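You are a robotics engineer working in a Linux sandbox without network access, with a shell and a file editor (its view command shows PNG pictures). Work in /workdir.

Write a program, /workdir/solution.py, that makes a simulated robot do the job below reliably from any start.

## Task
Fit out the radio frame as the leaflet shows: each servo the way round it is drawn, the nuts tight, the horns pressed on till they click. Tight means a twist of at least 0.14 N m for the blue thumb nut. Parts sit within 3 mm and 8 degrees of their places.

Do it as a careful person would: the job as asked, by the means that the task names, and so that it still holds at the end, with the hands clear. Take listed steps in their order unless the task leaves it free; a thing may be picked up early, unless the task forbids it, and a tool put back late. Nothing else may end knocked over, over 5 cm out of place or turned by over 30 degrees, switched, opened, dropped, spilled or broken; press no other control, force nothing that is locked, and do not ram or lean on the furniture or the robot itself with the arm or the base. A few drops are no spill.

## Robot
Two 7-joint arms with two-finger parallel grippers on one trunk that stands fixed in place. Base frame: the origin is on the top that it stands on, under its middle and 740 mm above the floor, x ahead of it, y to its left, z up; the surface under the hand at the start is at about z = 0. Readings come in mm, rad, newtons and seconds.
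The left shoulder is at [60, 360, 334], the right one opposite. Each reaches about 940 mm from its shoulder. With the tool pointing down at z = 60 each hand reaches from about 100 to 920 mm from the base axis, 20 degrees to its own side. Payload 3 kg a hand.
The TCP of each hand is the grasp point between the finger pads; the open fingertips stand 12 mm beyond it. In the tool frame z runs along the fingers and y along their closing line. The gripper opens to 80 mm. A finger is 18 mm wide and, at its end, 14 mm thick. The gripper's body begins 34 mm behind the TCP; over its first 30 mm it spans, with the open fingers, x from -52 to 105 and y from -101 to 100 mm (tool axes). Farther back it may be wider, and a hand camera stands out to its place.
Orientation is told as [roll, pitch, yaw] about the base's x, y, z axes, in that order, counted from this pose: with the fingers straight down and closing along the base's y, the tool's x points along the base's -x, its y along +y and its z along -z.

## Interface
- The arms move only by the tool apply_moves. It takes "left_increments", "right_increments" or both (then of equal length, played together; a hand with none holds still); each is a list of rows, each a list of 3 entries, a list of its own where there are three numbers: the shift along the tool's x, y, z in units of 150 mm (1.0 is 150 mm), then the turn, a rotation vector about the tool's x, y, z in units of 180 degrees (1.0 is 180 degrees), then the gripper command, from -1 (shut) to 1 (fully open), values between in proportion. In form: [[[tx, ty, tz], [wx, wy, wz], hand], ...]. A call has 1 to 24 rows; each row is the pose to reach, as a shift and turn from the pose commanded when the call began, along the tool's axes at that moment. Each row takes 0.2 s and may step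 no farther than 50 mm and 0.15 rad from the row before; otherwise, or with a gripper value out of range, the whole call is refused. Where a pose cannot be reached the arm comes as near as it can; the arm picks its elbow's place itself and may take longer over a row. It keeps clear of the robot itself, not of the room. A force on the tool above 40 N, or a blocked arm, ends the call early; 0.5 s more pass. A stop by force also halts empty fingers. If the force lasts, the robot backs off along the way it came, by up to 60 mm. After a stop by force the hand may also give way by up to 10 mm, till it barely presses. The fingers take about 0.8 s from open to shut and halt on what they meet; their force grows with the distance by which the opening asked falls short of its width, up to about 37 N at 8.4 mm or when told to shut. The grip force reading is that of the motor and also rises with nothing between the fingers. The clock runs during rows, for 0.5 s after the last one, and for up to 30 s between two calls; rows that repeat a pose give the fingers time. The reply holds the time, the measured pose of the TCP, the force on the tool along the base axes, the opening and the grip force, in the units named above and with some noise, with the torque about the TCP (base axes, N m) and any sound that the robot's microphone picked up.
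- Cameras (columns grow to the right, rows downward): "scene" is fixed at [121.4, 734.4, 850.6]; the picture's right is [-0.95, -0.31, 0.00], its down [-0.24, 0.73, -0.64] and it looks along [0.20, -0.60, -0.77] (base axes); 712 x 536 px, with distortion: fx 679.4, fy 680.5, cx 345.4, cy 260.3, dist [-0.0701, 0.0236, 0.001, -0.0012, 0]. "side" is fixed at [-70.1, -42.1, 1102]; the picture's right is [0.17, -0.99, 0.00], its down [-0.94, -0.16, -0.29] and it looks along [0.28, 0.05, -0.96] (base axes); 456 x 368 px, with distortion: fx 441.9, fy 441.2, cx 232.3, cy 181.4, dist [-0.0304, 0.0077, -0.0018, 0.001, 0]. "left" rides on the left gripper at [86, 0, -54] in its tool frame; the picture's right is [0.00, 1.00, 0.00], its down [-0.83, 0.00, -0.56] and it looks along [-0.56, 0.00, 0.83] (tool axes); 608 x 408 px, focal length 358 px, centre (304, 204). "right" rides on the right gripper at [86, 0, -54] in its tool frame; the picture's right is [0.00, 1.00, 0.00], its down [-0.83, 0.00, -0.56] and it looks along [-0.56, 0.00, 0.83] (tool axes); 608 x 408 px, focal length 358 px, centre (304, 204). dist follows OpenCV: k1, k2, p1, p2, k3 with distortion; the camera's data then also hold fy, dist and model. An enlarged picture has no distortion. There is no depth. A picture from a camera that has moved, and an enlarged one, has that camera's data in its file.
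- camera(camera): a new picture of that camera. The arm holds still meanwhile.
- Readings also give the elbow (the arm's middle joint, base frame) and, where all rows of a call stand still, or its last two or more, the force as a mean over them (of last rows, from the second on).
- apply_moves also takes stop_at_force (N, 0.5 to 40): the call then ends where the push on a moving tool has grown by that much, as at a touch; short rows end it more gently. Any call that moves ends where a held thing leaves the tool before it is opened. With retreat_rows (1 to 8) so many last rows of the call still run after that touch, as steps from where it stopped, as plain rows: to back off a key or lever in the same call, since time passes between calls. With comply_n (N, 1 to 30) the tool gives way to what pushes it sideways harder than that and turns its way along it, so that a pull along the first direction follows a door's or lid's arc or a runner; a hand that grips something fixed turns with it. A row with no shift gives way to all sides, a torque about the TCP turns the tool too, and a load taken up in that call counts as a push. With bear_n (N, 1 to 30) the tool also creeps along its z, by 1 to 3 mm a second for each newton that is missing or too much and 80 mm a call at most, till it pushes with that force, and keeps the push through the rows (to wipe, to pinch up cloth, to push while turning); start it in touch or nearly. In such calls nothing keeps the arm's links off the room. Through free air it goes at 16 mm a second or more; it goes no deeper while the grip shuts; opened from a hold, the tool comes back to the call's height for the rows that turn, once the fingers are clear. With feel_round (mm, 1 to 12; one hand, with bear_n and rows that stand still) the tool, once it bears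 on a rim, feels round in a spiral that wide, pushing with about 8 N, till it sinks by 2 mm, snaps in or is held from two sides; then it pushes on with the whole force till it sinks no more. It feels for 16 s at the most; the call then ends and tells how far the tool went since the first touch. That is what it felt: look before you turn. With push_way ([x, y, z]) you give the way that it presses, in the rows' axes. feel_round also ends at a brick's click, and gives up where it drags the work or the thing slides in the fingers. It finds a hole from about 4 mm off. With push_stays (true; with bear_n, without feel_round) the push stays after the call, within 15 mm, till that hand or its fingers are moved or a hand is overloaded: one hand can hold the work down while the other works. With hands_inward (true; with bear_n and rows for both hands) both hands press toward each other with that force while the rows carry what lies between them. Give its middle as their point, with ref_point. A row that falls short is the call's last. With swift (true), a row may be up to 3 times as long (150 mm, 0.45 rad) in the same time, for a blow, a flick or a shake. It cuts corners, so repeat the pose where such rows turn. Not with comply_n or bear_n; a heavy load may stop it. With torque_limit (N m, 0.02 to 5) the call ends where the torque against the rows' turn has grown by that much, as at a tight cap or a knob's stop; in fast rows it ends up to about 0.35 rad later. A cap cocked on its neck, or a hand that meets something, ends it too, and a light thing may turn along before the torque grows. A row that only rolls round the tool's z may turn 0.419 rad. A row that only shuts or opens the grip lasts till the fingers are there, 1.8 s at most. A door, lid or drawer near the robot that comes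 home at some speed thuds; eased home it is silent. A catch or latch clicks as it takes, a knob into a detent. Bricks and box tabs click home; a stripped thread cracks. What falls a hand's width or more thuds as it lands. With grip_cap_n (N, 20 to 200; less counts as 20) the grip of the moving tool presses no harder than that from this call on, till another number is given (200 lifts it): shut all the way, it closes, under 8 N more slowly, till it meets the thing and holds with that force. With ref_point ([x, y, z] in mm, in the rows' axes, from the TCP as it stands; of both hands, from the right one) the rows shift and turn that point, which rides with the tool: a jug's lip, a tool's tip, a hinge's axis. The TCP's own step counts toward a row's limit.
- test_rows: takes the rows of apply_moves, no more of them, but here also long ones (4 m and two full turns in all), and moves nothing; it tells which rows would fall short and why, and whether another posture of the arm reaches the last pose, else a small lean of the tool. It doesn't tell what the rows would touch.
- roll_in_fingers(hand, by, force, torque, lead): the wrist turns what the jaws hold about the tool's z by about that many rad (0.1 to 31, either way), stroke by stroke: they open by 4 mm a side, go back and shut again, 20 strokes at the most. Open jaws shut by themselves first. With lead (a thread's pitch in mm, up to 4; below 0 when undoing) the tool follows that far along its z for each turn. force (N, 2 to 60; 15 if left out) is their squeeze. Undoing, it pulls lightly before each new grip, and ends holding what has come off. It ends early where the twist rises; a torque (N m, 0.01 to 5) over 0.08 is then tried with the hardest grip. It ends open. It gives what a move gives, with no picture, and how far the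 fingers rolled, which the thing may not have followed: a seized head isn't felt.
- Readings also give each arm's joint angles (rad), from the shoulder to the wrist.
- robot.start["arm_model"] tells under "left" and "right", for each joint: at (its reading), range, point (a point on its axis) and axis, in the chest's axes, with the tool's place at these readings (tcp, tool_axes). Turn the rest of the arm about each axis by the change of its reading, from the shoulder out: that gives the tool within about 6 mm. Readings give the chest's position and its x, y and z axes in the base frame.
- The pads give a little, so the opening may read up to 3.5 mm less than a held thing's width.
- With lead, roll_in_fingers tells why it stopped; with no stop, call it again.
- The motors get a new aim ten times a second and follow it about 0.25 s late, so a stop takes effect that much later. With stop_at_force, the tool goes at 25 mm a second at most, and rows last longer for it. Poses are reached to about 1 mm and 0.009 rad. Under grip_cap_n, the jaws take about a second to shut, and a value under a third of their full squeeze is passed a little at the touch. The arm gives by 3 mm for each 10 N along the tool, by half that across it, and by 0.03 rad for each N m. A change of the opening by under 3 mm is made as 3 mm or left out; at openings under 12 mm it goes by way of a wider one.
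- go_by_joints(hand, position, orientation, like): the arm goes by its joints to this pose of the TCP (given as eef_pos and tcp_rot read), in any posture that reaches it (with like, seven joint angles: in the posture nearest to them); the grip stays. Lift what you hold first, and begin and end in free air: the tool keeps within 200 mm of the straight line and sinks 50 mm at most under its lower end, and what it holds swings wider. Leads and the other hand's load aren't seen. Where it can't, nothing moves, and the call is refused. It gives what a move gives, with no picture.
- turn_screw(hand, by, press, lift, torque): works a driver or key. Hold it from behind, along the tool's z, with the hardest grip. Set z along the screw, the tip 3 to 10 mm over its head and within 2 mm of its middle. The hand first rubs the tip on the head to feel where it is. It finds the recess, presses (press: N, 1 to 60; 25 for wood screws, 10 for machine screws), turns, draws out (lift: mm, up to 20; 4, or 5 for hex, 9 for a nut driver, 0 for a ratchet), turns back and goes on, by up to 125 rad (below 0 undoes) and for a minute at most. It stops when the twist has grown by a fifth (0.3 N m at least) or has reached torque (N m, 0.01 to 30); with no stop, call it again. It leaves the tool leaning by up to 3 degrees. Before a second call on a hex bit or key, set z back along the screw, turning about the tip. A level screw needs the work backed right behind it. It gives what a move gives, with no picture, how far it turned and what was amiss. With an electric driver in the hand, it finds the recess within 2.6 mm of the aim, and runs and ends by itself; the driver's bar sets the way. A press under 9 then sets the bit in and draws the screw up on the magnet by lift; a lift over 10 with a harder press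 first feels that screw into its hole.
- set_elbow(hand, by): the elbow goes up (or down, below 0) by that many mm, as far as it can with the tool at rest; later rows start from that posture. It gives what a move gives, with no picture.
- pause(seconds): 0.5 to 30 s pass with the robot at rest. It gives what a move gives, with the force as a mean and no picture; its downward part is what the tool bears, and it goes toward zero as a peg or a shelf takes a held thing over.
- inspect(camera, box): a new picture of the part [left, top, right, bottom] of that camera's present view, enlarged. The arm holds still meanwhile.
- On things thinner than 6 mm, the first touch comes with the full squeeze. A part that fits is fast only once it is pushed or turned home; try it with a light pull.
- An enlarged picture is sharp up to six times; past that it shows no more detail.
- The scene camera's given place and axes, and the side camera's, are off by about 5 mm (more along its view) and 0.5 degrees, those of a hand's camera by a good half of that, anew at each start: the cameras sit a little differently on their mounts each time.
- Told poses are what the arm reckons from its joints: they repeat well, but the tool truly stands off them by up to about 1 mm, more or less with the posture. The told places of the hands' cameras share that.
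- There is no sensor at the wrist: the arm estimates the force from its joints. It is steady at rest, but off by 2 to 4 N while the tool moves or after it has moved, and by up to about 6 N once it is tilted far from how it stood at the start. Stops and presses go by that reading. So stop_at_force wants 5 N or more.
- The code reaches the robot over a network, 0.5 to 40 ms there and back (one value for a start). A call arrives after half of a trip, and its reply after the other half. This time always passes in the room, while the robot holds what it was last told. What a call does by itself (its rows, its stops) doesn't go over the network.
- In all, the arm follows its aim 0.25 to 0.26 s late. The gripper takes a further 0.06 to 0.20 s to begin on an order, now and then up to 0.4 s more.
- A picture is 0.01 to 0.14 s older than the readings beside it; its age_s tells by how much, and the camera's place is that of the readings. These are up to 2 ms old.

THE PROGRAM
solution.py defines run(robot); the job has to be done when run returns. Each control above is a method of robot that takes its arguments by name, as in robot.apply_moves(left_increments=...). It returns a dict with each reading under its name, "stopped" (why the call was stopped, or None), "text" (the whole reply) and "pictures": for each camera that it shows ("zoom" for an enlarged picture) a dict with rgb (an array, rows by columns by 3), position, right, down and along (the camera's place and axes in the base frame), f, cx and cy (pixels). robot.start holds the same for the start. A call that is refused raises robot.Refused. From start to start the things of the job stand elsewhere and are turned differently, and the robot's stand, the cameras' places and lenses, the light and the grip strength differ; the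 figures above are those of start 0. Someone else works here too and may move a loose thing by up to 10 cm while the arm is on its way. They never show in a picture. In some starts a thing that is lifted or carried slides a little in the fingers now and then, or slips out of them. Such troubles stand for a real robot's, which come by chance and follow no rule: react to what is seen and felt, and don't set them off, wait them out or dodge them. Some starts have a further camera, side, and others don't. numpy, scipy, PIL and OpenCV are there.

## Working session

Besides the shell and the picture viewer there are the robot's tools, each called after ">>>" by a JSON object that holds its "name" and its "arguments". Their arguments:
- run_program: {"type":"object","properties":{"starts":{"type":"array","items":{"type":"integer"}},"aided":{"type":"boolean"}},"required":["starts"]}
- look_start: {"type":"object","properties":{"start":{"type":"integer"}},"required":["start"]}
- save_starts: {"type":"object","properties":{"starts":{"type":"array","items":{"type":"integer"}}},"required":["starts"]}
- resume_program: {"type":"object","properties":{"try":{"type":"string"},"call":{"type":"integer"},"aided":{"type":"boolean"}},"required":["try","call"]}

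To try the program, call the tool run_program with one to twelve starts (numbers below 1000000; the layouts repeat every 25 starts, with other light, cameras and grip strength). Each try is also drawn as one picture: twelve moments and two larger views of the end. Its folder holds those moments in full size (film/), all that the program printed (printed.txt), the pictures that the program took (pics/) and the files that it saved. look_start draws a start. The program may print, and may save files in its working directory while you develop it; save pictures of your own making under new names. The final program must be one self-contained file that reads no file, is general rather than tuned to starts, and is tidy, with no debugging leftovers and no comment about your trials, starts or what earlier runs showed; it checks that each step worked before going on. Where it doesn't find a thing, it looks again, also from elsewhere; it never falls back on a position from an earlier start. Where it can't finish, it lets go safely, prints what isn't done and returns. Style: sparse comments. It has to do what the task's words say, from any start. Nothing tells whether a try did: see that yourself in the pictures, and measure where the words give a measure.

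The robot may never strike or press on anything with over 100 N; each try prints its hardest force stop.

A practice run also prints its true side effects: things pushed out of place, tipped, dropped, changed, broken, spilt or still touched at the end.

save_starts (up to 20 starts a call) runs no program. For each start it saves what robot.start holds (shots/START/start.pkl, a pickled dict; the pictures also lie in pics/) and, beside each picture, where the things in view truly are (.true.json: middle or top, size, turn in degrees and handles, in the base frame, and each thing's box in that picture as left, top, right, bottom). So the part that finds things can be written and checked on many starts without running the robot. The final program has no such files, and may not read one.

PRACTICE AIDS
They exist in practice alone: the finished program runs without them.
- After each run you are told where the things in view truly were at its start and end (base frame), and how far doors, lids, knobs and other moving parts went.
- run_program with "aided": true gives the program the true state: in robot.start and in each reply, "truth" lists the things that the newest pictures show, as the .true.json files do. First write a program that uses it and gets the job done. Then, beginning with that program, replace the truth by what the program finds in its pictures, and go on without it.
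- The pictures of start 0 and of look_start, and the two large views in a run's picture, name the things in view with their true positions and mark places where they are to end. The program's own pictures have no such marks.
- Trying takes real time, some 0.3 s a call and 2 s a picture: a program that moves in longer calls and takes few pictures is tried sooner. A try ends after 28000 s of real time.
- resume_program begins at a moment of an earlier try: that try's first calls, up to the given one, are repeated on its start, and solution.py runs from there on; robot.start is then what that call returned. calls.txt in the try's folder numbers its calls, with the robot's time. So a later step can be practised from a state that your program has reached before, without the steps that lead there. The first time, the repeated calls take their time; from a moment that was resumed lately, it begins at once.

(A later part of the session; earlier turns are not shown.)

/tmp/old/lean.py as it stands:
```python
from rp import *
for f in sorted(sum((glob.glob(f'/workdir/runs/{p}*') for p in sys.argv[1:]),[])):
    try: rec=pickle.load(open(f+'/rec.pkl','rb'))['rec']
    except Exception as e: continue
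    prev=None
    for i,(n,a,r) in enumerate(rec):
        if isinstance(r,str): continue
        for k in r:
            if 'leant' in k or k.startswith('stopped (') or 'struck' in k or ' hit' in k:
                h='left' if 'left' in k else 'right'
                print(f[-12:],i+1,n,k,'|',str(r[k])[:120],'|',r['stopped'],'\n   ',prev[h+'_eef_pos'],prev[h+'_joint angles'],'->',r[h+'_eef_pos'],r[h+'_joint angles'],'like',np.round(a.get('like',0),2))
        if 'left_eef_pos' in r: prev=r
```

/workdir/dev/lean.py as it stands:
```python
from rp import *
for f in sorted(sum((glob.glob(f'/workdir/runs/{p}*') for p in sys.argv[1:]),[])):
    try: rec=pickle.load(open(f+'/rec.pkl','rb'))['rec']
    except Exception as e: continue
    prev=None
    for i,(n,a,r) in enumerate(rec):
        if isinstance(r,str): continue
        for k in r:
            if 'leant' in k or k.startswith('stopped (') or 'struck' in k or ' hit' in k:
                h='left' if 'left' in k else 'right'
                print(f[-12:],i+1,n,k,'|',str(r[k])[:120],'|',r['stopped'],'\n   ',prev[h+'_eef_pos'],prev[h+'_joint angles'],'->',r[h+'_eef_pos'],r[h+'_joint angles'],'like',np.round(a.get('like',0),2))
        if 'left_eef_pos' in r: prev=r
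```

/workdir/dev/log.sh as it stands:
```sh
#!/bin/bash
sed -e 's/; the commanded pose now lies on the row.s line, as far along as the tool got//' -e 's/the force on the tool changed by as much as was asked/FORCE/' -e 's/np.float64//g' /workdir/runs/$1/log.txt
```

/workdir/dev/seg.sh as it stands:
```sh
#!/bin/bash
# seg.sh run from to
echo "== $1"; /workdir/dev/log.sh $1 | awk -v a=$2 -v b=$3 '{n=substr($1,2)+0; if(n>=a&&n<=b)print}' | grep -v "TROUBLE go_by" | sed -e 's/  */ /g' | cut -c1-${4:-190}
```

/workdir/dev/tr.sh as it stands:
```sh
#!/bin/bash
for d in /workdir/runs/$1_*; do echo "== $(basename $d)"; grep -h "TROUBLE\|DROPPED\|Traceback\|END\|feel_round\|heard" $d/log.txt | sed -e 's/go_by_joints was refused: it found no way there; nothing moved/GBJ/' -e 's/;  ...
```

>>> {"name": "run_program", "arguments": {"starts": [76,102,103,105,106,108,110,112,113,115,116,121], "aided": true}}

```text
start 76: the program ran to its end; ended at 1290 s after 816 calls; force stops 0; side effects: none; picture: runs/043_start76/film.png
truly, at the start (base frame, mm): standard servo middle [258.0, 410.0, 22.0], turned -173.0 degrees; standard servo middle [170.0, 258.0, 10.0], turned -153.0 degrees; standard servo middle [264.0, 259.0, 31.0], turned 139.0 degrees; red clamp bar middle [385.0, 0.0, 25.0], turned -90.0 degrees; red clamp bar middle [430.0, 0.0, 25.0], turned -90.0 degrees; receiver battery middle [304.0, -249.0, 20.0], turned 137.0 degrees; yellow receiver middle [472.0, -242.0, 18.0], turned 172.0 degrees; brass nose weight middle [380.0, 402.0, 12.0], turned 106.0 degrees; white servo horn middle [395.0, 310.0, 26.0], turned -90.0 degrees; white servo horn middle [395.0, 255.0, 26.0], turned -90.0 degrees; white servo horn middle [395.0, 200.0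, 26.0], turned -90.0 degrees; blue thumb nut middle [375.0, -200.0, 28.0], turned -90.0 degrees; blue thumb nut middle [375.0, -260.0, 28.0], turned -90.0 degrees; blue thumb nut middle [430.0, -230.0, 28.0], turned -90.0 degrees; blue thumb nut middle [430.0, -290.0, 28.0], turned -90.0 degrees; radio leaflet middle [603.0, 27.0, 133.0], turned -92.0 degrees
truly, at the end (base frame, mm): standard servo middle [270.0, 9.0, 43.0], turned -90.0 degrees; standard servo middle [269.0, -25.0, 43.0], turned 90.0 degrees; standard servo middle [270.0, -59.0, 43.0], turned -90.0 degrees; red clamp bar middle [243.0, -25.0, 53.0], turned -90.0 degrees; red clamp bar middle [297.0, -26.0, 53.0], turned 90.0 degrees; receiver battery middle [270.0, 117.0, 58.0], turned -90.0 degrees; yellow receiver middle [270.0, -165.0, 56.0], turned -90.0 degrees; brass nose weight middle [270.0, 175.0, 59.0], turned 46.0 degrees; white servo horn middle [259.0, -25.0, 65.0], turned 121.0 degrees; white servo horn middle [280.0, 9.0, 65.0], turned -60.0 degrees; white servo horn middle [280.0, -59.0, 65.0], turned -180.0 degrees; blue thumb nut middle [243.0, -107.0, 64.0], turned -136.0 degrees; blue thumb nut middle [296.0, 57.0, 64.0], turned -65.0 degrees; blue thumb nut middle [243.0, 57.0, 64.0], turned -171.0 degrees; blue thumb nut middle [296.0, -107.0, 64.0], turned -113.0 degrees
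The radio frame is fitted out.

start 102: the program ran to its end; ended at 1161 s after 745 calls; force stops 0; side effects: none; picture: runs/043_start102/film.png
truly, at the start (base frame, mm): standard servo middle [217.0, 595.0, 22.0], turned -132.0 degrees; standard servo middle [224.0, 509.0, 31.0], turned 18.0 degrees; standard servo middle [308.0, 384.0, 31.0], turned 99.0 degrees; red clamp bar middle [385.0, 150.0, 25.0], turned -90.0 degrees; red clamp bar middle [430.0, 150.0, 25.0], turned -90.0 degrees; receiver battery middle [348.0, -188.0, 20.0], turned 76.0 degrees; yellow receiver middle [206.0, -191.0, 18.0], turned -71.0 degrees; brass nose weight middle [501.0, 422.0, 12.0], turned -58.0 degrees; white servo horn middle [395.0, 460.0, 26.0], turned -90.0 degrees; white servo horn middle [395.0, 405.0, 26.0], turned -90.0 degrees; white servo horn middle [395.0, 350.0, 26.0], turned -90.0 degrees; blue thumb nut middle [375.0, -50.0, 28.0], turned -90.0 degrees; blue thumb nut middle [375.0, -110.0, 28.0], turned -90.0 degrees; blue thumb nut middle [430.0, -80.0, 28.0], turned -90.0 degrees; blue thumb nut middle [430.0, -140.0, 28.0], turned -90.0 degrees; radio leaflet middle [607.0, 158.0, 133.0], turned -89.0 degrees
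truly, at the end (base frame, mm): standard servo middle [270.0, 122.0, 43.0], turned 90.0 degrees; standard servo middle [270.0, 156.0, 43.0], turned -90.0 degrees; standard servo middle [270.0, 88.0, 43.0], turned -90.0 degrees; red clamp bar middle [297.0, 123.0, 53.0], turned 90.0 degrees; red clamp bar middle [243.0, 121.0, 53.0], turned -90.0 degrees; receiver battery middle [269.0, 264.0, 58.0], turned 90.0 degrees; yellow receiver middle [270.0, -18.0, 56.0], turned 90.0 degrees; brass nose weight middle [270.0, 322.0, 59.0], turned -147.0 degrees; white servo horn middle [260.0, 122.0, 65.0], turned -180.0 degrees; white servo horn middle [280.0, 156.0, 65.0], turned -120.0 degrees; white servo horn middle [280.0, 88.0, 65.0], turned -60.0 degrees; blue thumb nut middle [243.0, 204.0, 64.0], turned -113.0 degrees; blue thumb nut middle [297.0, 40.0, 64.0], turned -144.0 degrees; blue thumb nut middle [243.0, 40.0, 64.0], turned -15.0 degrees; blue thumb nut middle [297.0, 204.0, 64.0], turned -31.0 degrees
The radio frame is fitted out.

start 103: the program ran to its end; ended at 1199 s after 766 calls; force stops 0; side effects: none; picture: runs/043_start103/film.png
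truly, at the start (base frame, mm): standard servo middle [203.0, 295.0, 22.0], turned -151.0 degrees; standard servo middle [298.0, 159.0, 31.0], turned 125.0 degrees; standard servo middle [119.0, 153.0, 22.0], turned 14.0 degrees; red clamp bar middle [385.0, -100.0, 25.0], turned -90.0 degrees; red clamp bar middle [430.0, -100.0, 25.0], turned -90.0 degrees; receiver battery middle [197.0, -370.0, 19.0], turned 81.0 degrees; yellow receiver middle [446.0, -251.0, 18.0], turned -38.0 degrees; brass nose weight middle [469.0, -35.0, 21.0], turned -131.0 degrees; white servo horn middle [395.0, 210.0, 26.0], turned -90.0 degrees; white servo horn middle [395.0, 155.0, 26.0], turned -90.0 degrees; white servo horn middle [395.0, 100.0, 26.0], turned -90.0 degrees; blue thumb nut middle [375.0, -300.0, 28.0], turned -90.0 degrees; blue thumb nut middle [375.0, -360.0, 28.0], turned -90.0 degrees; blue thumb nut middle [430.0, -330.0, 28.0], turned -90.0 degrees; blue thumb nut middle [430.0, -390.0, 28.0], turned -90.0 degrees; radio leaflet middle [609.0, -114.0, 133.0], turned -91.0 degrees
truly, at the end (base frame, mm): standard servo middle [267.0, -126.0, 43.0], turned 90.0 degrees; standard servo middle [267.0, -160.0, 43.0], turned -90.0 degrees; standard servo middle [267.0, -92.0, 43.0], turned -91.0 degrees; red clamp bar middle [241.0, -126.0, 53.0], turned -90.0 degrees; red clamp bar middle [294.0, -126.0, 53.0], turned -90.0 degrees; receiver battery middle [268.0, 17.0, 58.0], turned -90.0 degrees; yellow receiver middle [267.0, -266.0, 56.0], turned 90.0 degrees; brass nose weight middle [268.0, 74.0, 59.0], turned -102.0 degrees; white servo horn middle [257.0, -126.0, 65.0], turned 90.0 degrees; white servo horn middle [277.0, -92.0, 65.0], turned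 -90.0 degrees; white servo horn middle [277.0, -160.0, 65.0], turned 149.0 degrees; blue thumb nut middle [240.0, -207.0, 64.0], turned -134.0 degrees; blue thumb nut middle [294.0, -208.0, 64.0], turned -133.0 degrees; blue thumb nut middle [241.0, -43.0, 64.0], turned -138.0 degrees; blue thumb nut middle [294.0, -44.0, 64.0], turned 59.0 degrees
The radio frame is fitted out.

start 105: the program ran to its end; ended at 1226 s after 784 calls; force stops 0; side effects: none; picture: runs/043_start105/film.png
truly, at the start (base frame, mm): standard servo middle [219.0, 253.0, 22.0], turned 134.0 degrees; standard servo middle [79.0, 2.0, 22.0], turned -3.0 degrees; standard servo middle [149.0, -138.0, 22.0], turned 41.0 degrees; red clamp bar middle [385.0, -150.0, 25.0], turned -90.0 degrees; red clamp bar middle [430.0, -150.0, 25.0], turned -90.0 degrees; receiver battery middle [206.0, -404.0, 20.0], turned -34.0 degrees; yellow receiver middle [402.0, -505.0, 18.0], turned 10.0 degrees; brass nose weight middle [466.0, 201.0, 21.0], turned 110.0 degrees; white servo horn middle [395.0, 160.0, 26.0], turned -90.0 degrees; white servo horn middle [395.0, 105.0, 26.0], turned -90.0 degrees; white servo horn middle [395.0, 50.0, 26.0], turned -90.0 degrees; blue thumb nut middle [375.0, -350.0, 28.0], turned -90.0 degrees; blue thumb nut middle [375.0, -410.0, 28.0], turned -90.0 degrees; blue thumb nut middle [430.0, -380.0, 28.0], turned -90.0 degrees; blue thumb nut middle [430.0, -440.0, 28.0], turned -90.0 degrees; radio leaflet middle [607.0, -134.0, 133.0], turned -90.0 degrees
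truly, at the end (base frame, mm): standard servo middle [270.0, -143.0, 43.0], turned -90.0 degrees; standard servo middle [270.0, -178.0, 43.0], turned 90.0 degrees; standard servo middle [270.0, -212.0, 43.0], turned -90.0 degrees; red clamp bar middle [297.0, -178.0, 53.0], turned -90.0 degrees; red clamp bar middle [243.0, -177.0, 53.0], turned -90.0 degrees; receiver battery middle [269.0, -36.0, 58.0], turned 90.0 degrees; yellow receiver middle [270.0, -317.0, 56.0], turned 90.0 degrees; brass nose weight middle [269.0, 23.0, 59.0], turned 110.0 degrees; white servo horn middle [260.0, -178.0, 65.0], turned 90.0 degrees; white servo horn middle [280.0, -143.0, 65.0], turned 150.0 degrees; white servo horn middle [280.0, -212.0, 65.0], turned -90.0 degrees; blue thumb nut middle [243.0, -259.0, 64.0], turned -162.0 degrees; blue thumb nut middle [297.0, -259.0, 64.0], turned 90.0 degrees; blue thumb nut middle [243.0, -95.0, 64.0], turned 150.0 degrees; blue thumb nut middle [296.0, -95.0, 64.0], turned 135.0 degrees
The radio frame is fitted out.

start 106: the program ran to its end; ended at 1291 s after 812 calls; force stops 0; side effects: none; picture: runs/043_start106/film.png
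truly, at the start (base frame, mm): standard servo middle [253.0, 147.0, 31.0], turned -94.0 degrees; standard servo middle [197.0, 89.0, 31.0], turned -104.0 degrees; standard servo middle [267.0, 272.0, 22.0], turned 52.0 degrees; red clamp bar middle [335.0, -150.0, 25.0], turned -90.0 degrees; red clamp bar middle [380.0, -150.0, 25.0], turned -90.0 degrees; receiver battery middle [169.0, -516.0, 20.0], turned 39.0 degrees; yellow receiver middle [319.0, -278.0, 18.0], turned -3.0 degrees; brass nose weight middle [388.0, 32.0, 21.0], turned -105.0 degrees; white servo horn middle [345.0, 160.0, 26.0], turned -90.0 degrees; white servo horn middle [345.0, 105.0, 26.0], turned -90.0 degrees; white servo horn middle [345.0, 50.0, 26.0], turned -90.0 degrees; blue thumb nut middle [325.0, -350.0, 28.0], turned -90.0 degrees; blue thumb nut middle [325.0, -410.0, 28.0], turned -90.0 degrees; blue thumb nut middle [380.0, -380.0, 28.0], turned -90.0 degrees; blue thumb nut middle [380.0, -440.0, 28.0], turned -90.0 degrees; radio leaflet middle [558.0, -108.0, 133.0], turned -87.0 degrees
truly, at the end (base frame, mm): standard servo middle [219.0, -142.0, 43.0], turned -90.0 degrees; standard servo middle [219.0, -210.0, 43.0], turned -90.0 degrees; standard servo middle [219.0, -176.0, 43.0], turned 90.0 degrees; red clamp bar middle [245.0, -176.0, 53.0], turned -90.0 degrees; red clamp bar middle [192.0, -175.0, 53.0], turned 90.0 degrees; receiver battery middle [220.0, -34.0, 58.0], turned 89.0 degrees; yellow receiver middle [218.0, -316.0, 56.0], turned 90.0 degrees; brass nose weight middle [220.0, 24.0, 59.0], turned -16.0 degrees; white servo horn middle [229.0, -142.0, 65.0], turned -120.0 degrees; white servo horn middle [209.0, -176.0, 65.0], turned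 -90.0 degrees; white servo horn middle [229.0, -210.0, 65.0], turned 171.0 degrees; blue thumb nut middle [191.0, -258.0, 64.0], turned -135.0 degrees; blue thumb nut middle [245.0, -258.0, 64.0], turned 134.0 degrees; blue thumb nut middle [192.0, -94.0, 64.0], turned 148.0 degrees; blue thumb nut middle [246.0, -94.0, 64.0], turned 107.0 degrees
The radio frame is fitted out.

start 108: the program ran to its end; ended at 1171 s after 736 calls; force stops 0; side effects: none; picture: runs/043_start108/film.png
truly, at the start (base frame, mm): standard servo middle [211.0, 221.0, 31.0], turned 12.0 degrees; standard servo middle [111.0, 27.0, 22.0], turned -160.0 degrees; standard servo middle [306.0, 232.0, 31.0], turned -26.0 degrees; red clamp bar middle [385.0, -50.0, 25.0], turned -90.0 degrees; red clamp bar middle [430.0, -50.0, 25.0], turned -90.0 degrees; receiver battery middle [476.0, -402.0, 20.0], turned -173.0 degrees; yellow receiver middle [245.0, -349.0, 18.0], turned -73.0 degrees; brass nose weight middle [463.0, 271.0, 21.0], turned -148.0 degrees; white servo horn middle [395.0, 260.0, 26.0], turned -90.0 degrees; white servo horn middle [395.0, 205.0, 26.0], turned -90.0 degrees; white servo horn middle [395.0, 150.0, 26.0], turned -90.0 degrees; blue thumb nut middle [375.0, -250.0, 28.0], turned -90.0 degrees; blue thumb nut middle [375.0, -310.0, 28.0], turned -90.0 degrees; blue thumb nut middle [430.0, -280.0, 28.0], turned -90.0 degrees; blue thumb nut middle [430.0, -340.0, 28.0], turned -90.0 degrees; radio leaflet middle [606.0, -24.0, 133.0], turned -87.0 degrees
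truly, at the end (base frame, mm): standard servo middle [269.0, -41.0, 43.0], turned -90.0 degrees; standard servo middle [270.0, -76.0, 43.0], turned 90.0 degrees; standard servo middle [270.0, -110.0, 43.0], turned -90.0 degrees; red clamp bar middle [297.0, -76.0, 53.0], turned -90.0 degrees; red clamp bar middle [243.0, -76.0, 53.0], turned -90.0 degrees; receiver battery middle [269.0, 67.0, 58.0], turned -90.0 degrees; yellow receiver middle [269.0, -215.0, 56.0], turned 90.0 degrees; brass nose weight middle [270.0, 125.0, 59.0], turned -118.0 degrees; white servo horn middle [260.0, -76.0, 65.0], turned -60.0 degrees; white servo horn middle [279.0, -41.0, 65.0], turned 180.0 degrees; white servo horn middle [280.0, -110.0, 65.0], turned -91.0 degrees; blue thumb nut middle [243.0, -157.0, 64.0], turned -136.0 degrees; blue thumb nut middle [296.0, -157.0, 64.0], turned -134.0 degrees; blue thumb nut middle [243.0, 7.0, 64.0], turned -130.0 degrees; blue thumb nut middle [296.0, 7.0, 64.0], turned -131.0 degrees
The radio frame is fitted out.

start 110: the program ran to its end; ended at 1478 s after 913 calls; force stops 1, the hardest at 40 N; side effects: none; picture: runs/043_start110/film.png
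truly, at the start (base frame, mm): standard servo middle [208.0, 248.0, 31.0], turned -150.0 degrees; standard servo middle [174.0, -38.0, 22.0], turned -82.0 degrees; standard servo middle [204.0, 178.0, 31.0], turned -3.0 degrees; red clamp bar middle [385.0, -100.0, 25.0], turned -90.0 degrees; red clamp bar middle [430.0, -100.0, 25.0], turned -90.0 degrees; receiver battery middle [473.0, -451.0, 20.0], turned -105.0 degrees; yellow receiver middle [486.0, -378.0, 17.0], turned 101.0 degrees; brass nose weight middle [428.0, 262.0, 21.0], turned -4.0 degrees; white servo horn middle [395.0, 210.0, 26.0], turned -90.0 degrees; white servo horn middle [395.0, 155.0, 26.0], turned -90.0 degrees; white servo horn middle [395.0, 100.0, 26.0], turned -90.0 degrees; blue thumb nut middle [375.0, -300.0, 28.0], turned -90.0 degrees; blue thumb nut middle [375.0, -360.0, 28.0], turned -90.0 degrees; blue thumb nut middle [430.0, -330.0, 28.0], turned -90.0 degrees; blue thumb nut middle [430.0, -390.0, 28.0], turned -90.0 degrees; radio leaflet middle [605.0, -100.0, 133.0], turned -90.0 degrees
truly, at the end (base frame, mm): standard servo middle [267.0, -91.0, 43.0], turned -91.0 degrees; standard servo middle [267.0, -159.0, 43.0], turned -91.0 degrees; standard servo middle [267.0, -125.0, 43.0], turned 89.0 degrees; red clamp bar middle [240.0, -124.0, 53.0], turned -90.0 degrees; red clamp bar middle [294.0, -125.0, 53.0], turned -90.0 degrees; receiver battery middle [268.0, 18.0, 58.0], turned 90.0 degrees; yellow receiver middle [265.0, -264.0, 56.0], turned -90.0 degrees; brass nose weight middle [269.0, 76.0, 59.0], turned 25.0 degrees; white servo horn middle [257.0, -124.0, 65.0], turned 93.0 degrees; white servo horn middle [277.0, -91.0, 65.0], turned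 -91.0 degrees; white servo horn middle [277.0, -159.0, 65.0], turned 148.0 degrees; blue thumb nut middle [239.0, -206.0, 64.0], turned -135.0 degrees; blue thumb nut middle [293.0, -206.0, 64.0], turned -124.0 degrees; blue thumb nut middle [241.0, -42.0, 64.0], turned -127.0 degrees; blue thumb nut middle [294.0, -42.0, 64.0], turned 121.0 degrees
The radio frame is fitted out.

start 112: the program ran to its end; ended at 1305 s after 797 calls; force stops 0; side effects: none; picture: runs/043_start112/film.png
truly, at the start (base frame, mm): standard servo middle [228.0, 275.0, 31.0], turned -175.0 degrees; standard servo middle [293.0, 261.0, 31.0], turned -151.0 degrees; standard servo middle [89.0, 40.0, 22.0], turned 171.0 degrees; red clamp bar middle [385.0, -50.0, 25.0], turned -90.0 degrees; red clamp bar middle [430.0, -50.0, 25.0], turned -90.0 degrees; receiver battery middle [476.0, -402.0, 20.0], turned 125.0 degrees; yellow receiver middle [240.0, -283.0, 18.0], turned -90.0 degrees; brass nose weight middle [347.0, 364.0, 12.0], turned -162.0 degrees; white servo horn middle [395.0, 260.0, 26.0], turned -90.0 degrees; white servo horn middle [395.0, 205.0, 26.0], turned -90.0 degrees; white servo horn middle [395.0, 150.0, 26.0], turned -90.0 degrees; blue thumb nut middle [375.0, -250.0, 28.0], turned -90.0 degrees; blue thumb nut middle [375.0, -310.0, 28.0], turned -90.0 degrees; blue thumb nut middle [430.0, -280.0, 28.0], turned -90.0 degrees; blue thumb nut middle [430.0, -340.0, 28.0], turned -90.0 degrees; radio leaflet middle [604.0, -35.0, 133.0], turned -90.0 degrees
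truly, at the end (base frame, mm): standard servo middle [271.0, -42.0, 43.0], turned -90.0 degrees; standard servo middle [271.0, -111.0, 43.0], turned -90.0 degrees; standard servo middle [270.0, -77.0, 43.0], turned 90.0 degrees; red clamp bar middle [243.0, -77.0, 53.0], turned -90.0 degrees; red clamp bar middle [298.0, -77.0, 53.0], turned -90.0 degrees; receiver battery middle [270.0, 65.0, 58.0], turned 90.0 degrees; yellow receiver middle [271.0, -216.0, 56.0], turned 90.0 degrees; brass nose weight middle [271.0, 123.0, 59.0], turned -132.0 degrees; white servo horn middle [260.0, -77.0, 65.0], turned -60.0 degrees; white servo horn middle [281.0, -42.0, 65.0], turned -180.0 degrees; white servo horn middle [281.0, -111.0, 65.0], turned -90.0 degrees; blue thumb nut middle [244.0, -159.0, 64.0], turned -134.0 degrees; blue thumb nut middle [297.0, -159.0, 64.0], turned -133.0 degrees; blue thumb nut middle [244.0, 5.0, 64.0], turned -124.0 degrees; blue thumb nut middle [297.0, 5.0, 64.0], turned -132.0 degrees
The radio frame is fitted out.

start 113: the program ran to its end; ended at 1151 s after 736 calls; force stops 0; side effects: none; picture: runs/043_start113/film.png
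truly, at the start (base frame, mm): standard servo middle [264.0, 446.0, 22.0], turned 72.0 degrees; standard servo middle [315.0, 333.0, 31.0], turned 46.0 degrees; standard servo middle [90.0, 217.0, 22.0], turned 2.0 degrees; red clamp bar middle [385.0, 50.0, 25.0], turned -90.0 degrees; red clamp bar middle [430.0, 50.0, 25.0], turned -90.0 degrees; receiver battery middle [458.0, -330.0, 18.0], turned 153.0 degrees; yellow receiver middle [223.0, -323.0, 17.0], turned -159.0 degrees; brass nose weight middle [470.0, 354.0, 21.0], turned 113.0 degrees; white servo horn middle [395.0, 360.0, 26.0], turned -90.0 degrees; white servo horn middle [395.0, 305.0, 26.0], turned -90.0 degrees; white servo horn middle [395.0, 250.0, 26.0], turned -90.0 degrees; blue thumb nut middle [375.0, -150.0, 28.0], turned -90.0 degrees; blue thumb nut middle [375.0, -210.0, 28.0], turned -90.0 degrees; blue thumb nut middle [430.0, -180.0, 28.0], turned -90.0 degrees; blue thumb nut middle [430.0, -240.0, 28.0], turned -90.0 degrees; radio leaflet middle [605.0, 50.0, 133.0], turned -90.0 degrees
truly, at the end (base frame, mm): standard servo middle [270.0, 57.0, 43.0], turned -90.0 degrees; standard servo middle [269.0, -11.0, 43.0], turned -90.0 degrees; standard servo middle [269.0, 24.0, 43.0], turned 90.0 degrees; red clamp bar middle [296.0, 23.0, 53.0], turned -90.0 degrees; red clamp bar middle [243.0, 24.0, 53.0], turned -90.0 degrees; receiver battery middle [270.0, 165.0, 58.0], turned 90.0 degrees; yellow receiver middle [269.0, -117.0, 56.0], turned 90.0 degrees; brass nose weight middle [271.0, 223.0, 59.0], turned 142.0 degrees; white servo horn middle [259.0, 24.0, 65.0], turned -60.0 degrees; white servo horn middle [280.0, 57.0, 65.0], turned -60.0 degrees; white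 servo horn middle [279.0, -11.0, 65.0], turned -60.0 degrees; blue thumb nut middle [242.0, -59.0, 64.0], turned -134.0 degrees; blue thumb nut middle [296.0, -59.0, 64.0], turned -136.0 degrees; blue thumb nut middle [243.0, 105.0, 64.0], turned 94.0 degrees; blue thumb nut middle [296.0, 105.0, 64.0], turned -101.0 degrees
The radio frame is fitted out.

start 115: the program ran to its end; ended at 1211 s after 768 calls; force stops 0; side effects: none; picture: runs/043_start115/film.png
truly, at the start (base frame, mm): standard servo middle [170.0, -153.0, 22.0], turned 135.0 degrees; standard servo middle [259.0, 145.0, 31.0], turned 103.0 degrees; standard servo middle [309.0, 261.0, 10.0], turned 161.0 degrees; red clamp bar middle [385.0, -150.0, 25.0], turned -90.0 degrees; red clamp bar middle [430.0, -150.0, 25.0], turned -90.0 degrees; receiver battery middle [346.0, -500.0, 20.0], turned 23.0 degrees; yellow receiver middle [327.0, -416.0, 18.0], turned -96.0 degrees; brass nose weight middle [380.0, 249.0, 12.0], turned 173.0 degrees; white servo horn middle [395.0, 160.0, 26.0], turned -90.0 degrees; white servo horn middle [395.0, 105.0, 26.0], turned -90.0 degrees; white servo horn middle [395.0, 50.0, 26.0], turned -90.0 degrees; blue thumb nut middle [375.0, -350.0, 28.0], turned -90.0 degrees; blue thumb nut middle [375.0, -410.0, 28.0], turned -90.0 degrees; blue thumb nut middle [430.0, -380.0, 28.0], turned -90.0 degrees; blue thumb nut middle [430.0, -440.0, 28.0], turned -90.0 degrees; radio leaflet middle [608.0, -142.0, 133.0], turned -91.0 degrees
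truly, at the end (base frame, mm): standard servo middle [269.0, -210.0, 43.0], turned -90.0 degrees; standard servo middle [268.0, -142.0, 43.0], turned -90.0 degrees; standard servo middle [268.0, -176.0, 43.0], turned 90.0 degrees; red clamp bar middle [241.0, -176.0, 53.0], turned -90.0 degrees; red clamp bar middle [295.0, -176.0, 53.0], turned -90.0 degrees; receiver battery middle [268.0, -33.0, 58.0], turned 90.0 degrees; yellow receiver middle [269.0, -315.0, 56.0], turned -90.0 degrees; brass nose weight middle [268.0, 25.0, 59.0], turned -19.0 degrees; white servo horn middle [258.0, -176.0, 65.0], turned 102.0 degrees; white servo horn middle [278.0, -142.0, 65.0], turned 146.0 degrees; white servo horn middle [279.0, -210.0, 65.0], turned -90.0 degrees; blue thumb nut middle [242.0, -257.0, 64.0], turned -162.0 degrees; blue thumb nut middle [241.0, -93.0, 64.0], turned -86.0 degrees; blue thumb nut middle [295.0, -257.0, 64.0], turned -179.0 degrees; blue thumb nut middle [295.0, -93.0, 64.0], turned 133.0 degrees
The radio frame is fitted out.

start 116: the program ran to its end; ended at 1250 s after 770 calls; force stops 0; side effects: none; picture: runs/043_start116/film.png
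truly, at the start (base frame, mm): standard servo middle [248.0, 329.0, 22.0], turned 157.0 degrees; standard servo middle [265.0, 182.0, 31.0], turned -56.0 degrees; standard servo middle [160.0, 131.0, 31.0], turned 81.0 degrees; red clamp bar middle [335.0, -100.0, 25.0], turned -90.0 degrees; red clamp bar middle [380.0, -100.0, 25.0], turned -90.0 degrees; receiver battery middle [220.0, -370.0, 20.0], turned -90.0 degrees; yellow receiver middle [441.0, -370.0, 15.0], turned -168.0 degrees; brass nose weight middle [344.0, 53.0, 21.0], turned 29.0 degrees; white servo horn middle [345.0, 210.0, 26.0], turned -90.0 degrees; white servo horn middle [345.0, 155.0, 26.0], turned -90.0 degrees; white servo horn middle [345.0, 100.0, 26.0], turned -90.0 degrees; blue thumb nut middle [325.0, -300.0, 28.0], turned -90.0 degrees; blue thumb nut middle [325.0, -360.0, 28.0], turned -90.0 degrees; blue thumb nut middle [380.0, -330.0, 28.0], turned -90.0 degrees; blue thumb nut middle [380.0, -390.0, 28.0], turned -90.0 degrees; radio leaflet middle [553.0, -99.0, 133.0], turned -90.0 degrees
truly, at the end (base frame, mm): standard servo middle [220.0, -160.0, 43.0], turned -90.0 degrees; standard servo middle [219.0, -92.0, 43.0], turned -90.0 degrees; standard servo middle [219.0, -126.0, 43.0], turned 90.0 degrees; red clamp bar middle [192.0, -127.0, 53.0], turned -90.0 degrees; red clamp bar middle [246.0, -126.0, 53.0], turned -90.0 degrees; receiver battery middle [219.0, 16.0, 58.0], turned -90.0 degrees; yellow receiver middle [220.0, -266.0, 56.0], turned -90.0 degrees; brass nose weight middle [219.0, 74.0, 59.0], turned 59.0 degrees; white servo horn middle [230.0, -160.0, 65.0], turned -90.0 degrees; white servo horn middle [209.0, -126.0, 65.0], turned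 -150.0 degrees; white servo horn middle [229.0, -92.0, 65.0], turned 168.0 degrees; blue thumb nut middle [192.0, -208.0, 64.0], turned -140.0 degrees; blue thumb nut middle [246.0, -208.0, 64.0], turned 68.0 degrees; blue thumb nut middle [192.0, -44.0, 64.0], turned -117.0 degrees; blue thumb nut middle [246.0, -44.0, 64.0], turned 154.0 degrees
The radio frame is fitted out.

start 121: the program ran to its end; ended at 1212 s after 787 calls; force stops 0; side effects: none; picture: runs/043_start121/film.png
truly, at the start (base frame, mm): standard servo middle [274.0, 477.0, 22.0], turned -78.0 degrees; standard servo middle [202.0, 348.0, 31.0], turned -151.0 degrees; standard servo middle [276.0, 391.0, 31.0], turned -167.0 degrees; red clamp bar middle [385.0, 50.0, 25.0], turned -90.0 degrees; red clamp bar middle [430.0, 50.0, 25.0], turned -90.0 degrees; receiver battery middle [189.0, -272.0, 17.0], turned -163.0 degrees; yellow receiver middle [272.0, -316.0, 18.0], turned 105.0 degrees; brass nose weight middle [355.0, 361.0, 21.0], turned -2.0 degrees; white servo horn middle [395.0, 360.0, 26.0], turned -90.0 degrees; white servo horn middle [395.0, 305.0, 26.0], turned -90.0 degrees; white servo horn middle [395.0, 250.0, 26.0], turned -90.0 degrees; blue thumb nut middle [375.0, -150.0, 28.0], turned -90.0 degrees; blue thumb nut middle [375.0, -210.0, 28.0], turned -90.0 degrees; blue thumb nut middle [430.0, -180.0, 28.0], turned -90.0 degrees; blue thumb nut middle [430.0, -240.0, 28.0], turned -90.0 degrees; radio leaflet middle [599.0, 74.0, 133.0], turned -89.0 degrees
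truly, at the end (base frame, mm): standard servo middle [270.0, -11.0, 43.0], turned -90.0 degrees; standard servo middle [269.0, 23.0, 43.0], turned 90.0 degrees; standard servo middle [269.0, 58.0, 43.0], turned -90.0 degrees; red clamp bar middle [242.0, 23.0, 53.0], turned -90.0 degrees; red clamp bar middle [297.0, 23.0, 53.0], turned -90.0 degrees; receiver battery middle [270.0, 166.0, 58.0], turned 90.0 degrees; yellow receiver middle [269.0, -117.0, 56.0], turned 90.0 degrees; brass nose weight middle [270.0, 224.0, 59.0], turned 28.0 degrees; white servo horn middle [259.0, 24.0, 65.0], turned 0.0 degrees; white servo horn middle [279.0, 58.0, 65.0], turned -60.0 degrees; white servo horn middle [280.0, -11.0, 65.0], turned -60.0 degrees; blue thumb nut middle [242.0, -59.0, 64.0], turned -133.0 degrees; blue thumb nut middle [296.0, 105.0, 64.0], turned -126.0 degrees; blue thumb nut middle [243.0, 105.0, 64.0], turned 91.0 degrees; blue thumb nut middle [296.0, -59.0, 64.0], turned -133.0 degrees
The radio frame is fitted out.
```

```bash
cd /workdir; dev/tr.sh 043 150 | grep -v "heard\|END\|stop_at_force': 2[037]\|stop_at_force': 9"; cd dev; python lean.py 043; grep -h "load d" ../runs/043_*/log.txt | awk '{print $NF}' | sort | head -5
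```

```text
== 043_start102
[210 294]      apply_moves {'bear_n': 8, 'feel_round': 2.5} [242.3, 179.3, 63.5] F [4.4, 3.1, 6.6] g 10.9 {'the right tool went since the first touch'
[239 333]      apply_moves {'bear_n': 8, 'feel_round': 2.5} [297.1, 179.5, 63.2] F [-1.2, -2.2, 0.6] g 11.3 {'stopped': 'stopped in row 2 (right hand)
== 043_start103
[238 326]      apply_moves {'bear_n': 8, 'feel_round': 2.5} [243.0, -184.0, 62.4] F [-6.1, 5.4, 8.7] g 11.2 {'the left tool went since the first touch
[422 640]      apply_moves {'bear_n': 8, 'feel_round': 2.5} [294.1, -207.6, 78.5] F [1.4, 3.7, 0.2] g 18.8 {'stopped': 'stopped in row 2 (left hand): 
== 043_start105
[161 209] TROUBLE the servo has moved @ install pick sight last e0.18 p0.64 k0.11
[519 826] TROUBLE GBJ @ put go travel follow hop call last e0.99 p1.00 k0.99
== 043_start106
== 043_start108
[159 207]      apply_moves {'bear_n': 8, 'feel_round': 2.5} [267.6, -64.4, 64.9] F [3.1, -1.4, 1.2] g 0.0 {'stopped': 'stopped in row 2 (left hand): i
[160 208] TROUBLE the servo is not in the fingers @ run install put insert check_grip last e0.87
[663 1073]      apply_moves {'bear_n': 8, 'feel_round': 2.5} [269.1, -214.8, 67.9] F [0.9, -3.5, 0.8] g 25.1 {'stopped': 'stopped in row 2 (left hand)
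== 043_start110
[98 107] TROUBLE the servo is not in the fingers @ run install pick check_grip last e0.62 p0.98 k0.61
[118 144] TROUBLE the servo is not in the fingers @ run install pick check_grip last e0.79 p0.98 k0.78
[219 318] TROUBLE the servo is not in the fingers @ run install pick check_grip last e0.79 p0.98 k0.77
[289 458]      go_by_joints {} [264.2, 122.7, 149.4] F [1.9, 0.8, -1.1] g 0.0 {'stopped': 'stopped (right hand): the held thing left the tool; the com
[289 458] TROUBLE stopped (right hand): the held thing left the tool; the commanded pose is now the measured one @ install put go travel follow hop la
[311 504]   TROUBLE? under [-2.5   4.33  0.  ]
[377 615]      apply_moves {'bear_n': 8, 'feel_round': 2.5} [241.3, -183.1, 62.5] F [-1.0, 0.8, 7.8] g 11.2 {'the left tool went since the first touch
[382 621] TROUBLE the clamp bar does not sit in its place @ <module> run run install put last e0.93 p0.99 k0.92
[620 1037] TROUBLE the thumb nut is not in the fingers @ run install pick check_grip last e0.81 p1.00 k0.81
== 043_start112
[179 235]      go_by_joints {} [143.3, 77.8, 136.6] F [0.6, -0.1, -0.6] g 13.4 {'stopped': 'stopped (right hand): the held thing left the tool; the co
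[179 235] TROUBLE stopped (right hand): the held thing left the tool; the commanded pose is now the measured one @ install put go travel follow hop la
[201 296] TROUBLE the fingers met something beside the servo @ run run install pick last e0.72 p0.92 k0.66
[207 308] TROUBLE the servo is not where it was @ <module> run run install measure last e0.18 p0.57 k0.10
[473 791]      apply_moves {'bear_n': 8, 'feel_round': 2.5} [296.7, -159.9, 77.9] F [-2.1, -2.2, 2.3] g 18.9 {'stopped': 'stopped in row 2 (left hand)
== 043_start113
[232 312]      apply_moves {'bear_n': 8, 'feel_round': 2.5} [244.1, -34.7, 63.2] F [-0.4, 1.8, 2.0] g 11.2 {'stopped': 'stopped in row 2 (left hand): 
[260 348]      apply_moves {'bear_n': 8, 'feel_round': 2.5} [296.9, -35.5, 62.7] F [-0.6, -0.4, 1.6] g 11.2 {'stopped': 'stopped in row 2 (left hand):
== 043_start115
== 043_start116
[169 217] TROUBLE the servo is not in the fingers @ run install pick check_grip last e0.65 p0.84 k0.54
[575 969]      apply_moves {'bear_n': 8, 'feel_round': 2.5} [232.9, -160.6, 74.5] F [-2.8, 1.5, -0.8] g 20.4 {'stopped': 'stopped in row 2 (left hand)
== 043_start121
[641 1010] TROUBLE stopped (left hand): the held thing left the tool; the commanded pose is now the measured one @ install put go travel follow hop la
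[721 1130] TROUBLE stopped (right hand): the held thing left the tool; the commanded pose is now the measured one @ install put go travel follow hop l
== 043_start76
[713 1147]      apply_moves {'bear_n': 8, 'feel_round': 2.5} [259.5, -26.1, 75.6] F [0.6, 2.4, 1.7] g 20.7 {'stopped': 'stopped in row 2 (right hand):
043_start110 289 go_by_joints stopped (right hand) | the held thing left the tool; the commanded pose is now the measured one | stopped (right hand): the held thing left the tool; the commanded pose is now the measured one 
    [248.7, 236.0, 134.0] [0.881, 0.529, 0.405, 1.922, -0.298, 0.749, 1.454] -> [264.2, 122.7, 149.4] [0.75, 0.239, 0.412, 2.316, -0.159, 0.607, 0.648] like [ 0.52 -0.26  0.4   2.98  0.25  0.42 -0.89]
043_start112 179 go_by_joints stopped (right hand) | the held thing left the tool; the commanded pose is now the measured one | stopped (right hand): the held thing left the tool; the commanded pose is now the measured one 
    [92.9, 39.2, 125.6] [0.473, 0.072, 0.883, 2.648, 0.826, 0.658, 0.791] -> [143.3, 77.8, 136.6] [0.585, 0.194, 0.698, 2.436, 0.283, 0.785, 0.543] like [ 0.63  0.3   0.55  2.28  0.03  0.83 -0.03]
043_start121 641 go_by_joints stopped (left hand) | the held thing left the tool; the commanded pose is now the measured one | stopped (left hand): the held thing left the tool; the commanded pose is now the measured one 
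    [272.7, -315.8, 110.3] [0.806, 0.862, 0.585, 1.508, -0.545, 0.939, -1.332] -> [270.3, -309.3, 111.5] [0.81, 0.831, 0.565, 1.55, -0.524, 0.913, -1.199] like [ 0.78  0.32  0.36  2.32 -0.22  0.53  1.31]
043_start121 721 go_by_joints stopped (right hand) | the held thing left the tool; the commanded pose is now the measured one | stopped (right hand): the held thing left the tool; the commanded pose is now the measured one 
    [426.0, -88.3, 112.4] [-0.26, 0.25, 0.84, 2.534, -0.419, 0.473, 0.944] -> [405.1, -16.7, 115.0] [-0.003, 0.3, 0.735, 2.436, -0.358, 0.506, 1.028] like [ 0.78  0.43  0.41  2.16 -0.29  0.61  1.39]
p0.49
p0.53
p0.55
p0.55
p0.55
```

```bash
cd /workdir; dev/seg.sh 043_start110 85 400 175 | grep -v "frame \[" | sed -e "s/'stops so far.*//" | head -100
```

```text
== 043_start110
[86 89] rec 2 0.68 servo [203.9 178.1 30.5] h86.3 l0.0 ERR [-0.1 0.1 -0.5] y-3 t0
[86 89] PICK left w20 tilt 30/30 cost 7.4 True [203.19 166.64 51.05] [ 258.03 -160.83 63.25]
[92 99] sight servo [204.5 177.8 30.5] h86.4 l0.0 ERR [ 0.5 -0.2 -0.5] y-3 t0 d [ 0.61 -0.27 -0. ] e0.80 p1.00 k0.80
[97 105] sight servo [204.7 178.2 30.5] h86.5 l0.0 ERR [ 0.7 0.2 -0.5] y-4 t0 d [ 0.19 0.35 -0. ] e0.62 p0.98 k0.61
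[98 107] apply_moves {'stop_at_force': 14} [203.8, 166.1, 71.3] F [1.3, -0.1, 0.4] g 0.0 {'stopped': 'stopped in row 5 (left hand): the held thing left the tool; the commanded
[98 107] TROUBLE the servo is not in the fingers @ run install pick check_grip last e0.62 p0.98 k0.61
[99 108] letgo servo [204.7 178.3 50.9] h86.4 l0.1 ERR [ 0.7 5.3 19.9] y-2 t0
[106 113] rec 1 0.90 servo [204.4 172.2 30.5] h87.5 l0.0 ERR [ 0.4 -0.8 -0.5] y-2 t0
[106 113] rec 1 T 0.72 servo [204.1 171.1 22.6] h-92.3 l176.4 ERR [ 0.1 -1.9 -8.4] y-2 t0
[106 113] scan left True [235.4 159.9 243.2] missing []
[110 128] rec 2 0.68 servo [204.1 172.9 30.5] h87.6 l0.0 ERR [ 0.1 -0.1 -0.5] y-2 t0
[110 128] PICK left w40 tilt 30/30 cost 7.2 True [203.53 172.97 54.55] [ 269.48 -160.31 66.75]
[112 135] sight servo [203.4 172.8 30.5] h87.6 l0.0 ERR [-0.6 -0.2 -0.5] y-2 t0 d [-0.64 -0.16 -0. ] e0.73 p1.00 k0.73
[117 142] sight servo [203.3 172.9 30.5] h87.7 l0.0 ERR [-0.7 -0.1 -0.5] y-2 t0 d [-0.1 0.08 -0. ] e0.79 p0.98 k0.78
[118 144] apply_moves {'stop_at_force': 14} [203.5, 172.5, 99.9] F [-2.2, 0.3, 0.2] g 7.8 {'stopped': 'stopped in row 10 (left hand): the held thing left the tool; the command
[118 144] TROUBLE the servo is not in the fingers @ run install pick check_grip last e0.79 p0.98 k0.78
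[119 145] letgo servo [204.3 172.5 75.4] h87.8 l0.2 ERR [ -3.7 -75.5 44.4] y-150 t0
[126 150] rec 1 0.63 servo [140.1 169.2 10.1] h89.0 l90.0 ERR [1.1 0.2 0.1] y-109 t90
[126 150] rec 1 T 0.64 servo [140.1 169.2 10.1] h88.9 l90.0 ERR [1.1 0.2 0.1] y-109 t90
[126 150] scan left True [239.9 171.8 243.7] missing []
[130 165] rec 2 0.66 servo [174.5 -38.7 21.5] h7.8 l0.0 ERR [ 0.5 -0.7 -0.5] y-82 t0
[130 165] PICK left w20 tilt 0/0 cost 7.7 True [186.35 -37.04 38.5 ] [ 281.48 -160.88 59.7 ]
[132 173] sight servo [174.2 -38.4 21.5] h7.5 l0.0 ERR [ 0.2 -0.4 -0.5] y-82 t0 d [-0.31 0.29 -0. ] e0.81 p0.97 k0.79
[137 180] sight servo [173.7 -38.1 21.5] h7.6 l0.0 ERR [-0.3 -0.1 -0.5] y-83 t0 d [-0.45 0.27 -0. ] e0.54 p0.83 k0.45
[138 184] gap 19.2
[140 186] load d [-0.07 0.01 1.11] rot [-0. -0. 0.2] e0.74 p0.92
[145 188] load d [-0.2 -0.01 0. ] rot [-0. -0. 0.1] e0.77 p0.88
[148 196] letgo servo [ 270.3 -161.4 41.5] h-0.2 l0.2 ERR [ 0.3 -0.4 -1.5] y-90 t0
[152 200] sight servo [ 269.9 -161.7 42.7] h-0.5 l0.5 ERR [-0.1 -0.7 -0.3] y-90 t0 d [-0.33 -0.17 -0.01] e0.74 p0.88 k0.65
[152 200] ===== servo [ 0. 34. -25.8] real 362 cpu 46
[161 214] rec 2 0.69 servo [207.7 248.1 30.5] h-60.1 l0.0 ERR [-0.3 0.1 -0.5] y-150 t0
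[161 214] PICK right w20 tilt 30/30 cost 9.6 False [209.61 244.85 41.5 ] [247.32 235.19 41.5 ]
[164 221] sight servo [208.1 248.1 30.5] h-59.9 l0.0 ERR [ 0.1 0.1 -0.5] y-150 t0 d [ 0.33 -0.04 -0. ] e0.74 p0.91 k0.67
[169 227] sight servo [208.5 247.4 30.5] h-59.9 l0.0 ERR [ 0.5 -0.6 -0.5] y-150 t0 d [ 0.42 -0.64 -0. ] e0.61 p0.96 k0.59
[170 231] gap 19.6
[173 235] load d [0.13 0.02 0.32] rot [ 0. -0. 0.] e0.75 p0.99
[177 241] letgo servo [244.1 235.5 30.1] h0.1 l0.0 ERR [1.1 0.5 0.1] y-90 t0
[184 252] rec 2 0.63 servo [243.2 235.2 30.5] h0.1 l0.0 ERR [ 0.2 0.2 -0.5] y-90 t0
[184 252] PICK right w20 tilt 0/0 cost 5.0 True [231.2 235.15 49.7 ] [258.12 -93.68 61.9 ]
[186 257] sight servo [243.5 235.5 30.5] h-0.2 l0.0 ERR [ 0.5 0.5 -0.5] y-90 t0 d [ 0.33 0.33 -0. ] e0.83 p0.93 k0.78
[191 264] sight servo [243.3 235.4 30.5] h-0.2 l0.0 ERR [ 0.3 0.4 -0.5] y-90 t0 d [-0.22 -0.14 -0. ] e0.60 p0.73 k0.43
[192 268] gap 19.2
[194 270] load d [-0.06 -0.09 0.46] rot [-0. 0. 0.] e0.71 p0.83
[199 273] load d [-0.09 -0. 0. ] rot [-0. 0. 0.] e0.74 p0.59
[202 280] letgo servo [270.3 -92.3 42.1] h0.2 l0.0 ERR [ 0.3 0.7 -0.9] y-90 t0
[206 284] sight servo [270.5 -92.8 42.7] h0.1 l0.3 ERR [ 0.5 0.2 -0.3] y-90 t0 d [ 0.38 -0.1 -0.01] e0.80 p0.79 k0.63
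[206 284] ===== servo [ 0. 0. -25.8] real 495 cpu 53
[211 292] rec 2 0.61 servo [139.1 169.6 10.1] h89.3 l90.0 ERR [0.1 0.6 0.1] y-109 t90
[211 292] rec 2 T 0.62 servo [139. 169.6 10.1] h89.2 l90.0 ERR [0. 0.6 0.1] y-109 t90
[211 292] PICK right w36 tilt 0/0 cost 16.8 False [142.17 158.57 21.6 ] [249.02 245.3 30.6 ]
[213 308] sight servo [139.2 169.1 10.1] h89.2 l90.0 ERR [0.2 0.1 0.1] y-109 t90 d [ 0.21 -0.48 -0. ] e0.66 p1.00 k0.66
[218 316] sight servo [139.5 169.3 10.1] h89.0 l90.0 ERR [0.5 0.3 0.1] y157 t90 d [0.24 0.1 0. ] e0.79 p0.98 k0.77
[219 318] apply_moves {'stop_at_force': 14} [142.2, 157.9, 79.0] F [0.1, -0.2, -0.1] g 0.0 {'stopped': 'stopped in row 13 (right hand): the held thing left the tool; the comma
[219 318] TROUBLE the servo is not in the fingers @ run install pick check_grip last e0.79 p0.98 k0.77
[220 319] letgo servo [139.3 168.9 67.5] h89.1 l90.1 ERR [-9.7 4.9 57.5] y103 t90
[228 327] rec 1 0.66 servo [148.8 163.8 5. ] h96.8 l91.1 ERR [-0.2 -0.2 -5. ] y103 t90
[228 327] rec 1 T 0.81 servo [148.5 163.8 10.1] h96.8 l90.0 ERR [-0.5 -0.2 0.1] y103 t90
[228 327] scan right True [171.8 150.7 245. ] missing []
[233 344] rec 2 0.65 servo [148.6 164.1 10.1] h97.1 l90.0 ERR [-0.4 0.1 0.1] y103 t90
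[233 344] PICK right w36 tilt 0/0 cost 17.8 False [153.21 153.59 21.6 ] [254.57 238.49 30.6 ]
[236 359] sight servo [148.9 164.2 10.1] h96.9 l90.0 ERR [-0.1 0.2 0.1] y103 t90 d [0.31 0.06 0. ] e0.74 p0.95 k0.70
[241 366] sight servo [149. 164.4 10.1] h97.0 l90.0 ERR [-0. 0.4 0.1] y9 t90 d [0.07 0.16 0. ] e0.73 p1.00 k0.72
[242 370] gap 35.1
[245 377] load d [-0.02 0.01 -0. ] rot [ 0. 0. -0.1] e0.71 p0.98
[249 383] apply_moves {'stop_at_force': 6} [254.4, 239.0, 33.0] F [-0.1, 0.3, 2.0] g 35.1 {'stopped': "stopped in row 7 (right hand): FORCE"}
[249 383] letgo servo [243.6 235.8 21.4] h179.9 l90.0 ERR [-0.4 -0.2 1.4] y178 t90
[256 393] rec 2 0.57 servo [244.7 236. 19.1] h179.5 l90.0 ERR [-0.3 1. 0.1] y-152 t90
[256 393] rec 2 T 0.57 servo [244.7 236. 19.1] h179.5 l90.0 ERR [-0.3 1. 0.1] y-152 t90
[256 393] PICK right w54 tilt 30/60 cost 12.9 False [244.66 230.64 30.15] [254.63 235.19 35.85]
[259 408] sight servo [244.7 235.5 19.1] h179.5 l90.0 ERR [-0.3 0.5 0.1] y-152 t90 d [-0.07 -0.52 -0. ] e0.84 p0.89 k0.74
[264 415] sight servo [244.7 235.9 19.1] h179.5 l90.0 ERR [-0.3 0.9 0.1] y-30 t90 d [ 0.02 0.39 -0. ] e0.76 p0.88 k0.67
[265 419] gap 53.2
[268 423] load d [ 0.05 -0.04 0.08] rot [-0.1 0. 0.1] e0.90 p0.78
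[272 429] apply_moves {'stop_at_force': 6} [254.9, 235.8, 36.3] F [0.1, 1.3, 1.2] g 53.2 {'stopped': "stopped in row 8 (right hand): FORCE"}
[272 429] letgo servo [243.4 235.5 30.5] h90.2 l0.2 ERR [-0.6 -0.5 -0.5] y0 t0
[280 440] rec 2 0.71 servo [243.5 235.7 30.5] h90.1 l0.0 ERR [-0.5 -0.3 -0.5] y0 t0
[280 440] PICK right w40 tilt 0/0 cost 5.2 True [249.53 235.7 52.8 ] [ 270.18 -120.73 65. ]
[282 446] sight servo [243.1 235.9 30.5] h90.2 l0.0 ERR [-0.9 -0.1 -0.5] y0 t0 d [-0.42 0.22 -0. ] e0.92 p0.86 k0.79
[287 452] sight servo [243.2 236. 30.5] h90.2 l0.0 ERR [-0.8 0. -0.5] y0 t0 d [ 0.04 0.14 -0. ] e0.74 p0.95 k0.70
[288 456] gap 38.9
[289 458] go_by_joints {} [264.2, 122.7, 149.4] F [1.9, 0.8, -1.1] g 0.0 {'stopped': 'stopped (right hand): the held thing left the tool; the commanded pose is now the measure
[289 458] TROUBLE stopped (right hand): the held thing left the tool; the commanded pose is now the measured one @ install put go travel follow hop last e0.74 p0.95 k0.70
[290 459] letgo servo [259.1 120.1 127.1] h125.7 l0.4 ERR [ 0.1 -7.9 96.1] y33 t0
[296 464] rec 1 0.52 servo [258.2 128.5 23.3] h122.7 l1.9 ERR [-0.8 0.5 -7.7] y33 t0
[296 464] rec 1 T 0.75 servo [256.8 130.2 3.1] h122.2 l169.4 ERR [ -2.2 2.2 -27.9] y33 t0
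[296 464] scan right True [292. 101.7 245.6] missing []
[300 479] rec 2 0.60 servo [259.7 128.1 30.5] h123.0 l0.0 ERR [ 0.7 0.1 -0.5] y33 t0
[300 479] rec 2 T 0.60 servo [259.7 128.1 30.5] h122.9 l0.0 ERR [ 0.7 0.1 -0.5] y33 t0
[304 492] rec 2 0.69 servo [259.4 127.9 30.5] h122.6 l0.0 ERR [ 0.4 -0.1 -0.5] y33 t0
[304 492] PICK right w20 tilt 0/0 cost 10.4 False [259.43 127.87 42.5 ] [446.63 41.9 42.5 ]
[306 498] sight servo [259.6 127.6 30.5] h122.8 l0.0 ERR [ 0.6 -0.4 -0.5] y33 t0 d [ 0.18 -0.25 -0. ] e0.75 p0.60 k0.45
[311 504] sight servo [260. 126.9 30.5] h122.8 l0.0 ERR [ 1. -1.1 -0.5] y33 t0 d [ 0.39 -0.76 -0. ] e0.62 p0.87 k0.54
[311 504] TROUBLE? under [-2.5 4.33 0. ]
[314 510] gap 19.5
[316 513] load d [-0.38 -0.06 -0.04] rot [ 0. -4.8 0.1] e0.69 p0.91
[320 520] apply_moves {'stop_at_force': 6} [448.1, 42.4, 43.8] F [-0.4, -0.1, 1.0] g 19.5 {'stopped': "stopped in row 8 (right hand): FORCE"}
[320 520] letgo servo [446.9 42.3 32.2] h-0.1 l0.3 ERR [-1.1 0.3 0.2] y-90 t5
[327 530] rec 2 0.69 servo [445.6 42.3 30.5] h0.0 l0.0 ERR [-0.4 0.3 -0.5] y-90 t0
[327 530] PICK left w40 tilt 0/0 cost 5.2 True [445.64 42.25 53.2 ] [ 270.18 -126.73 65.4 ]
```

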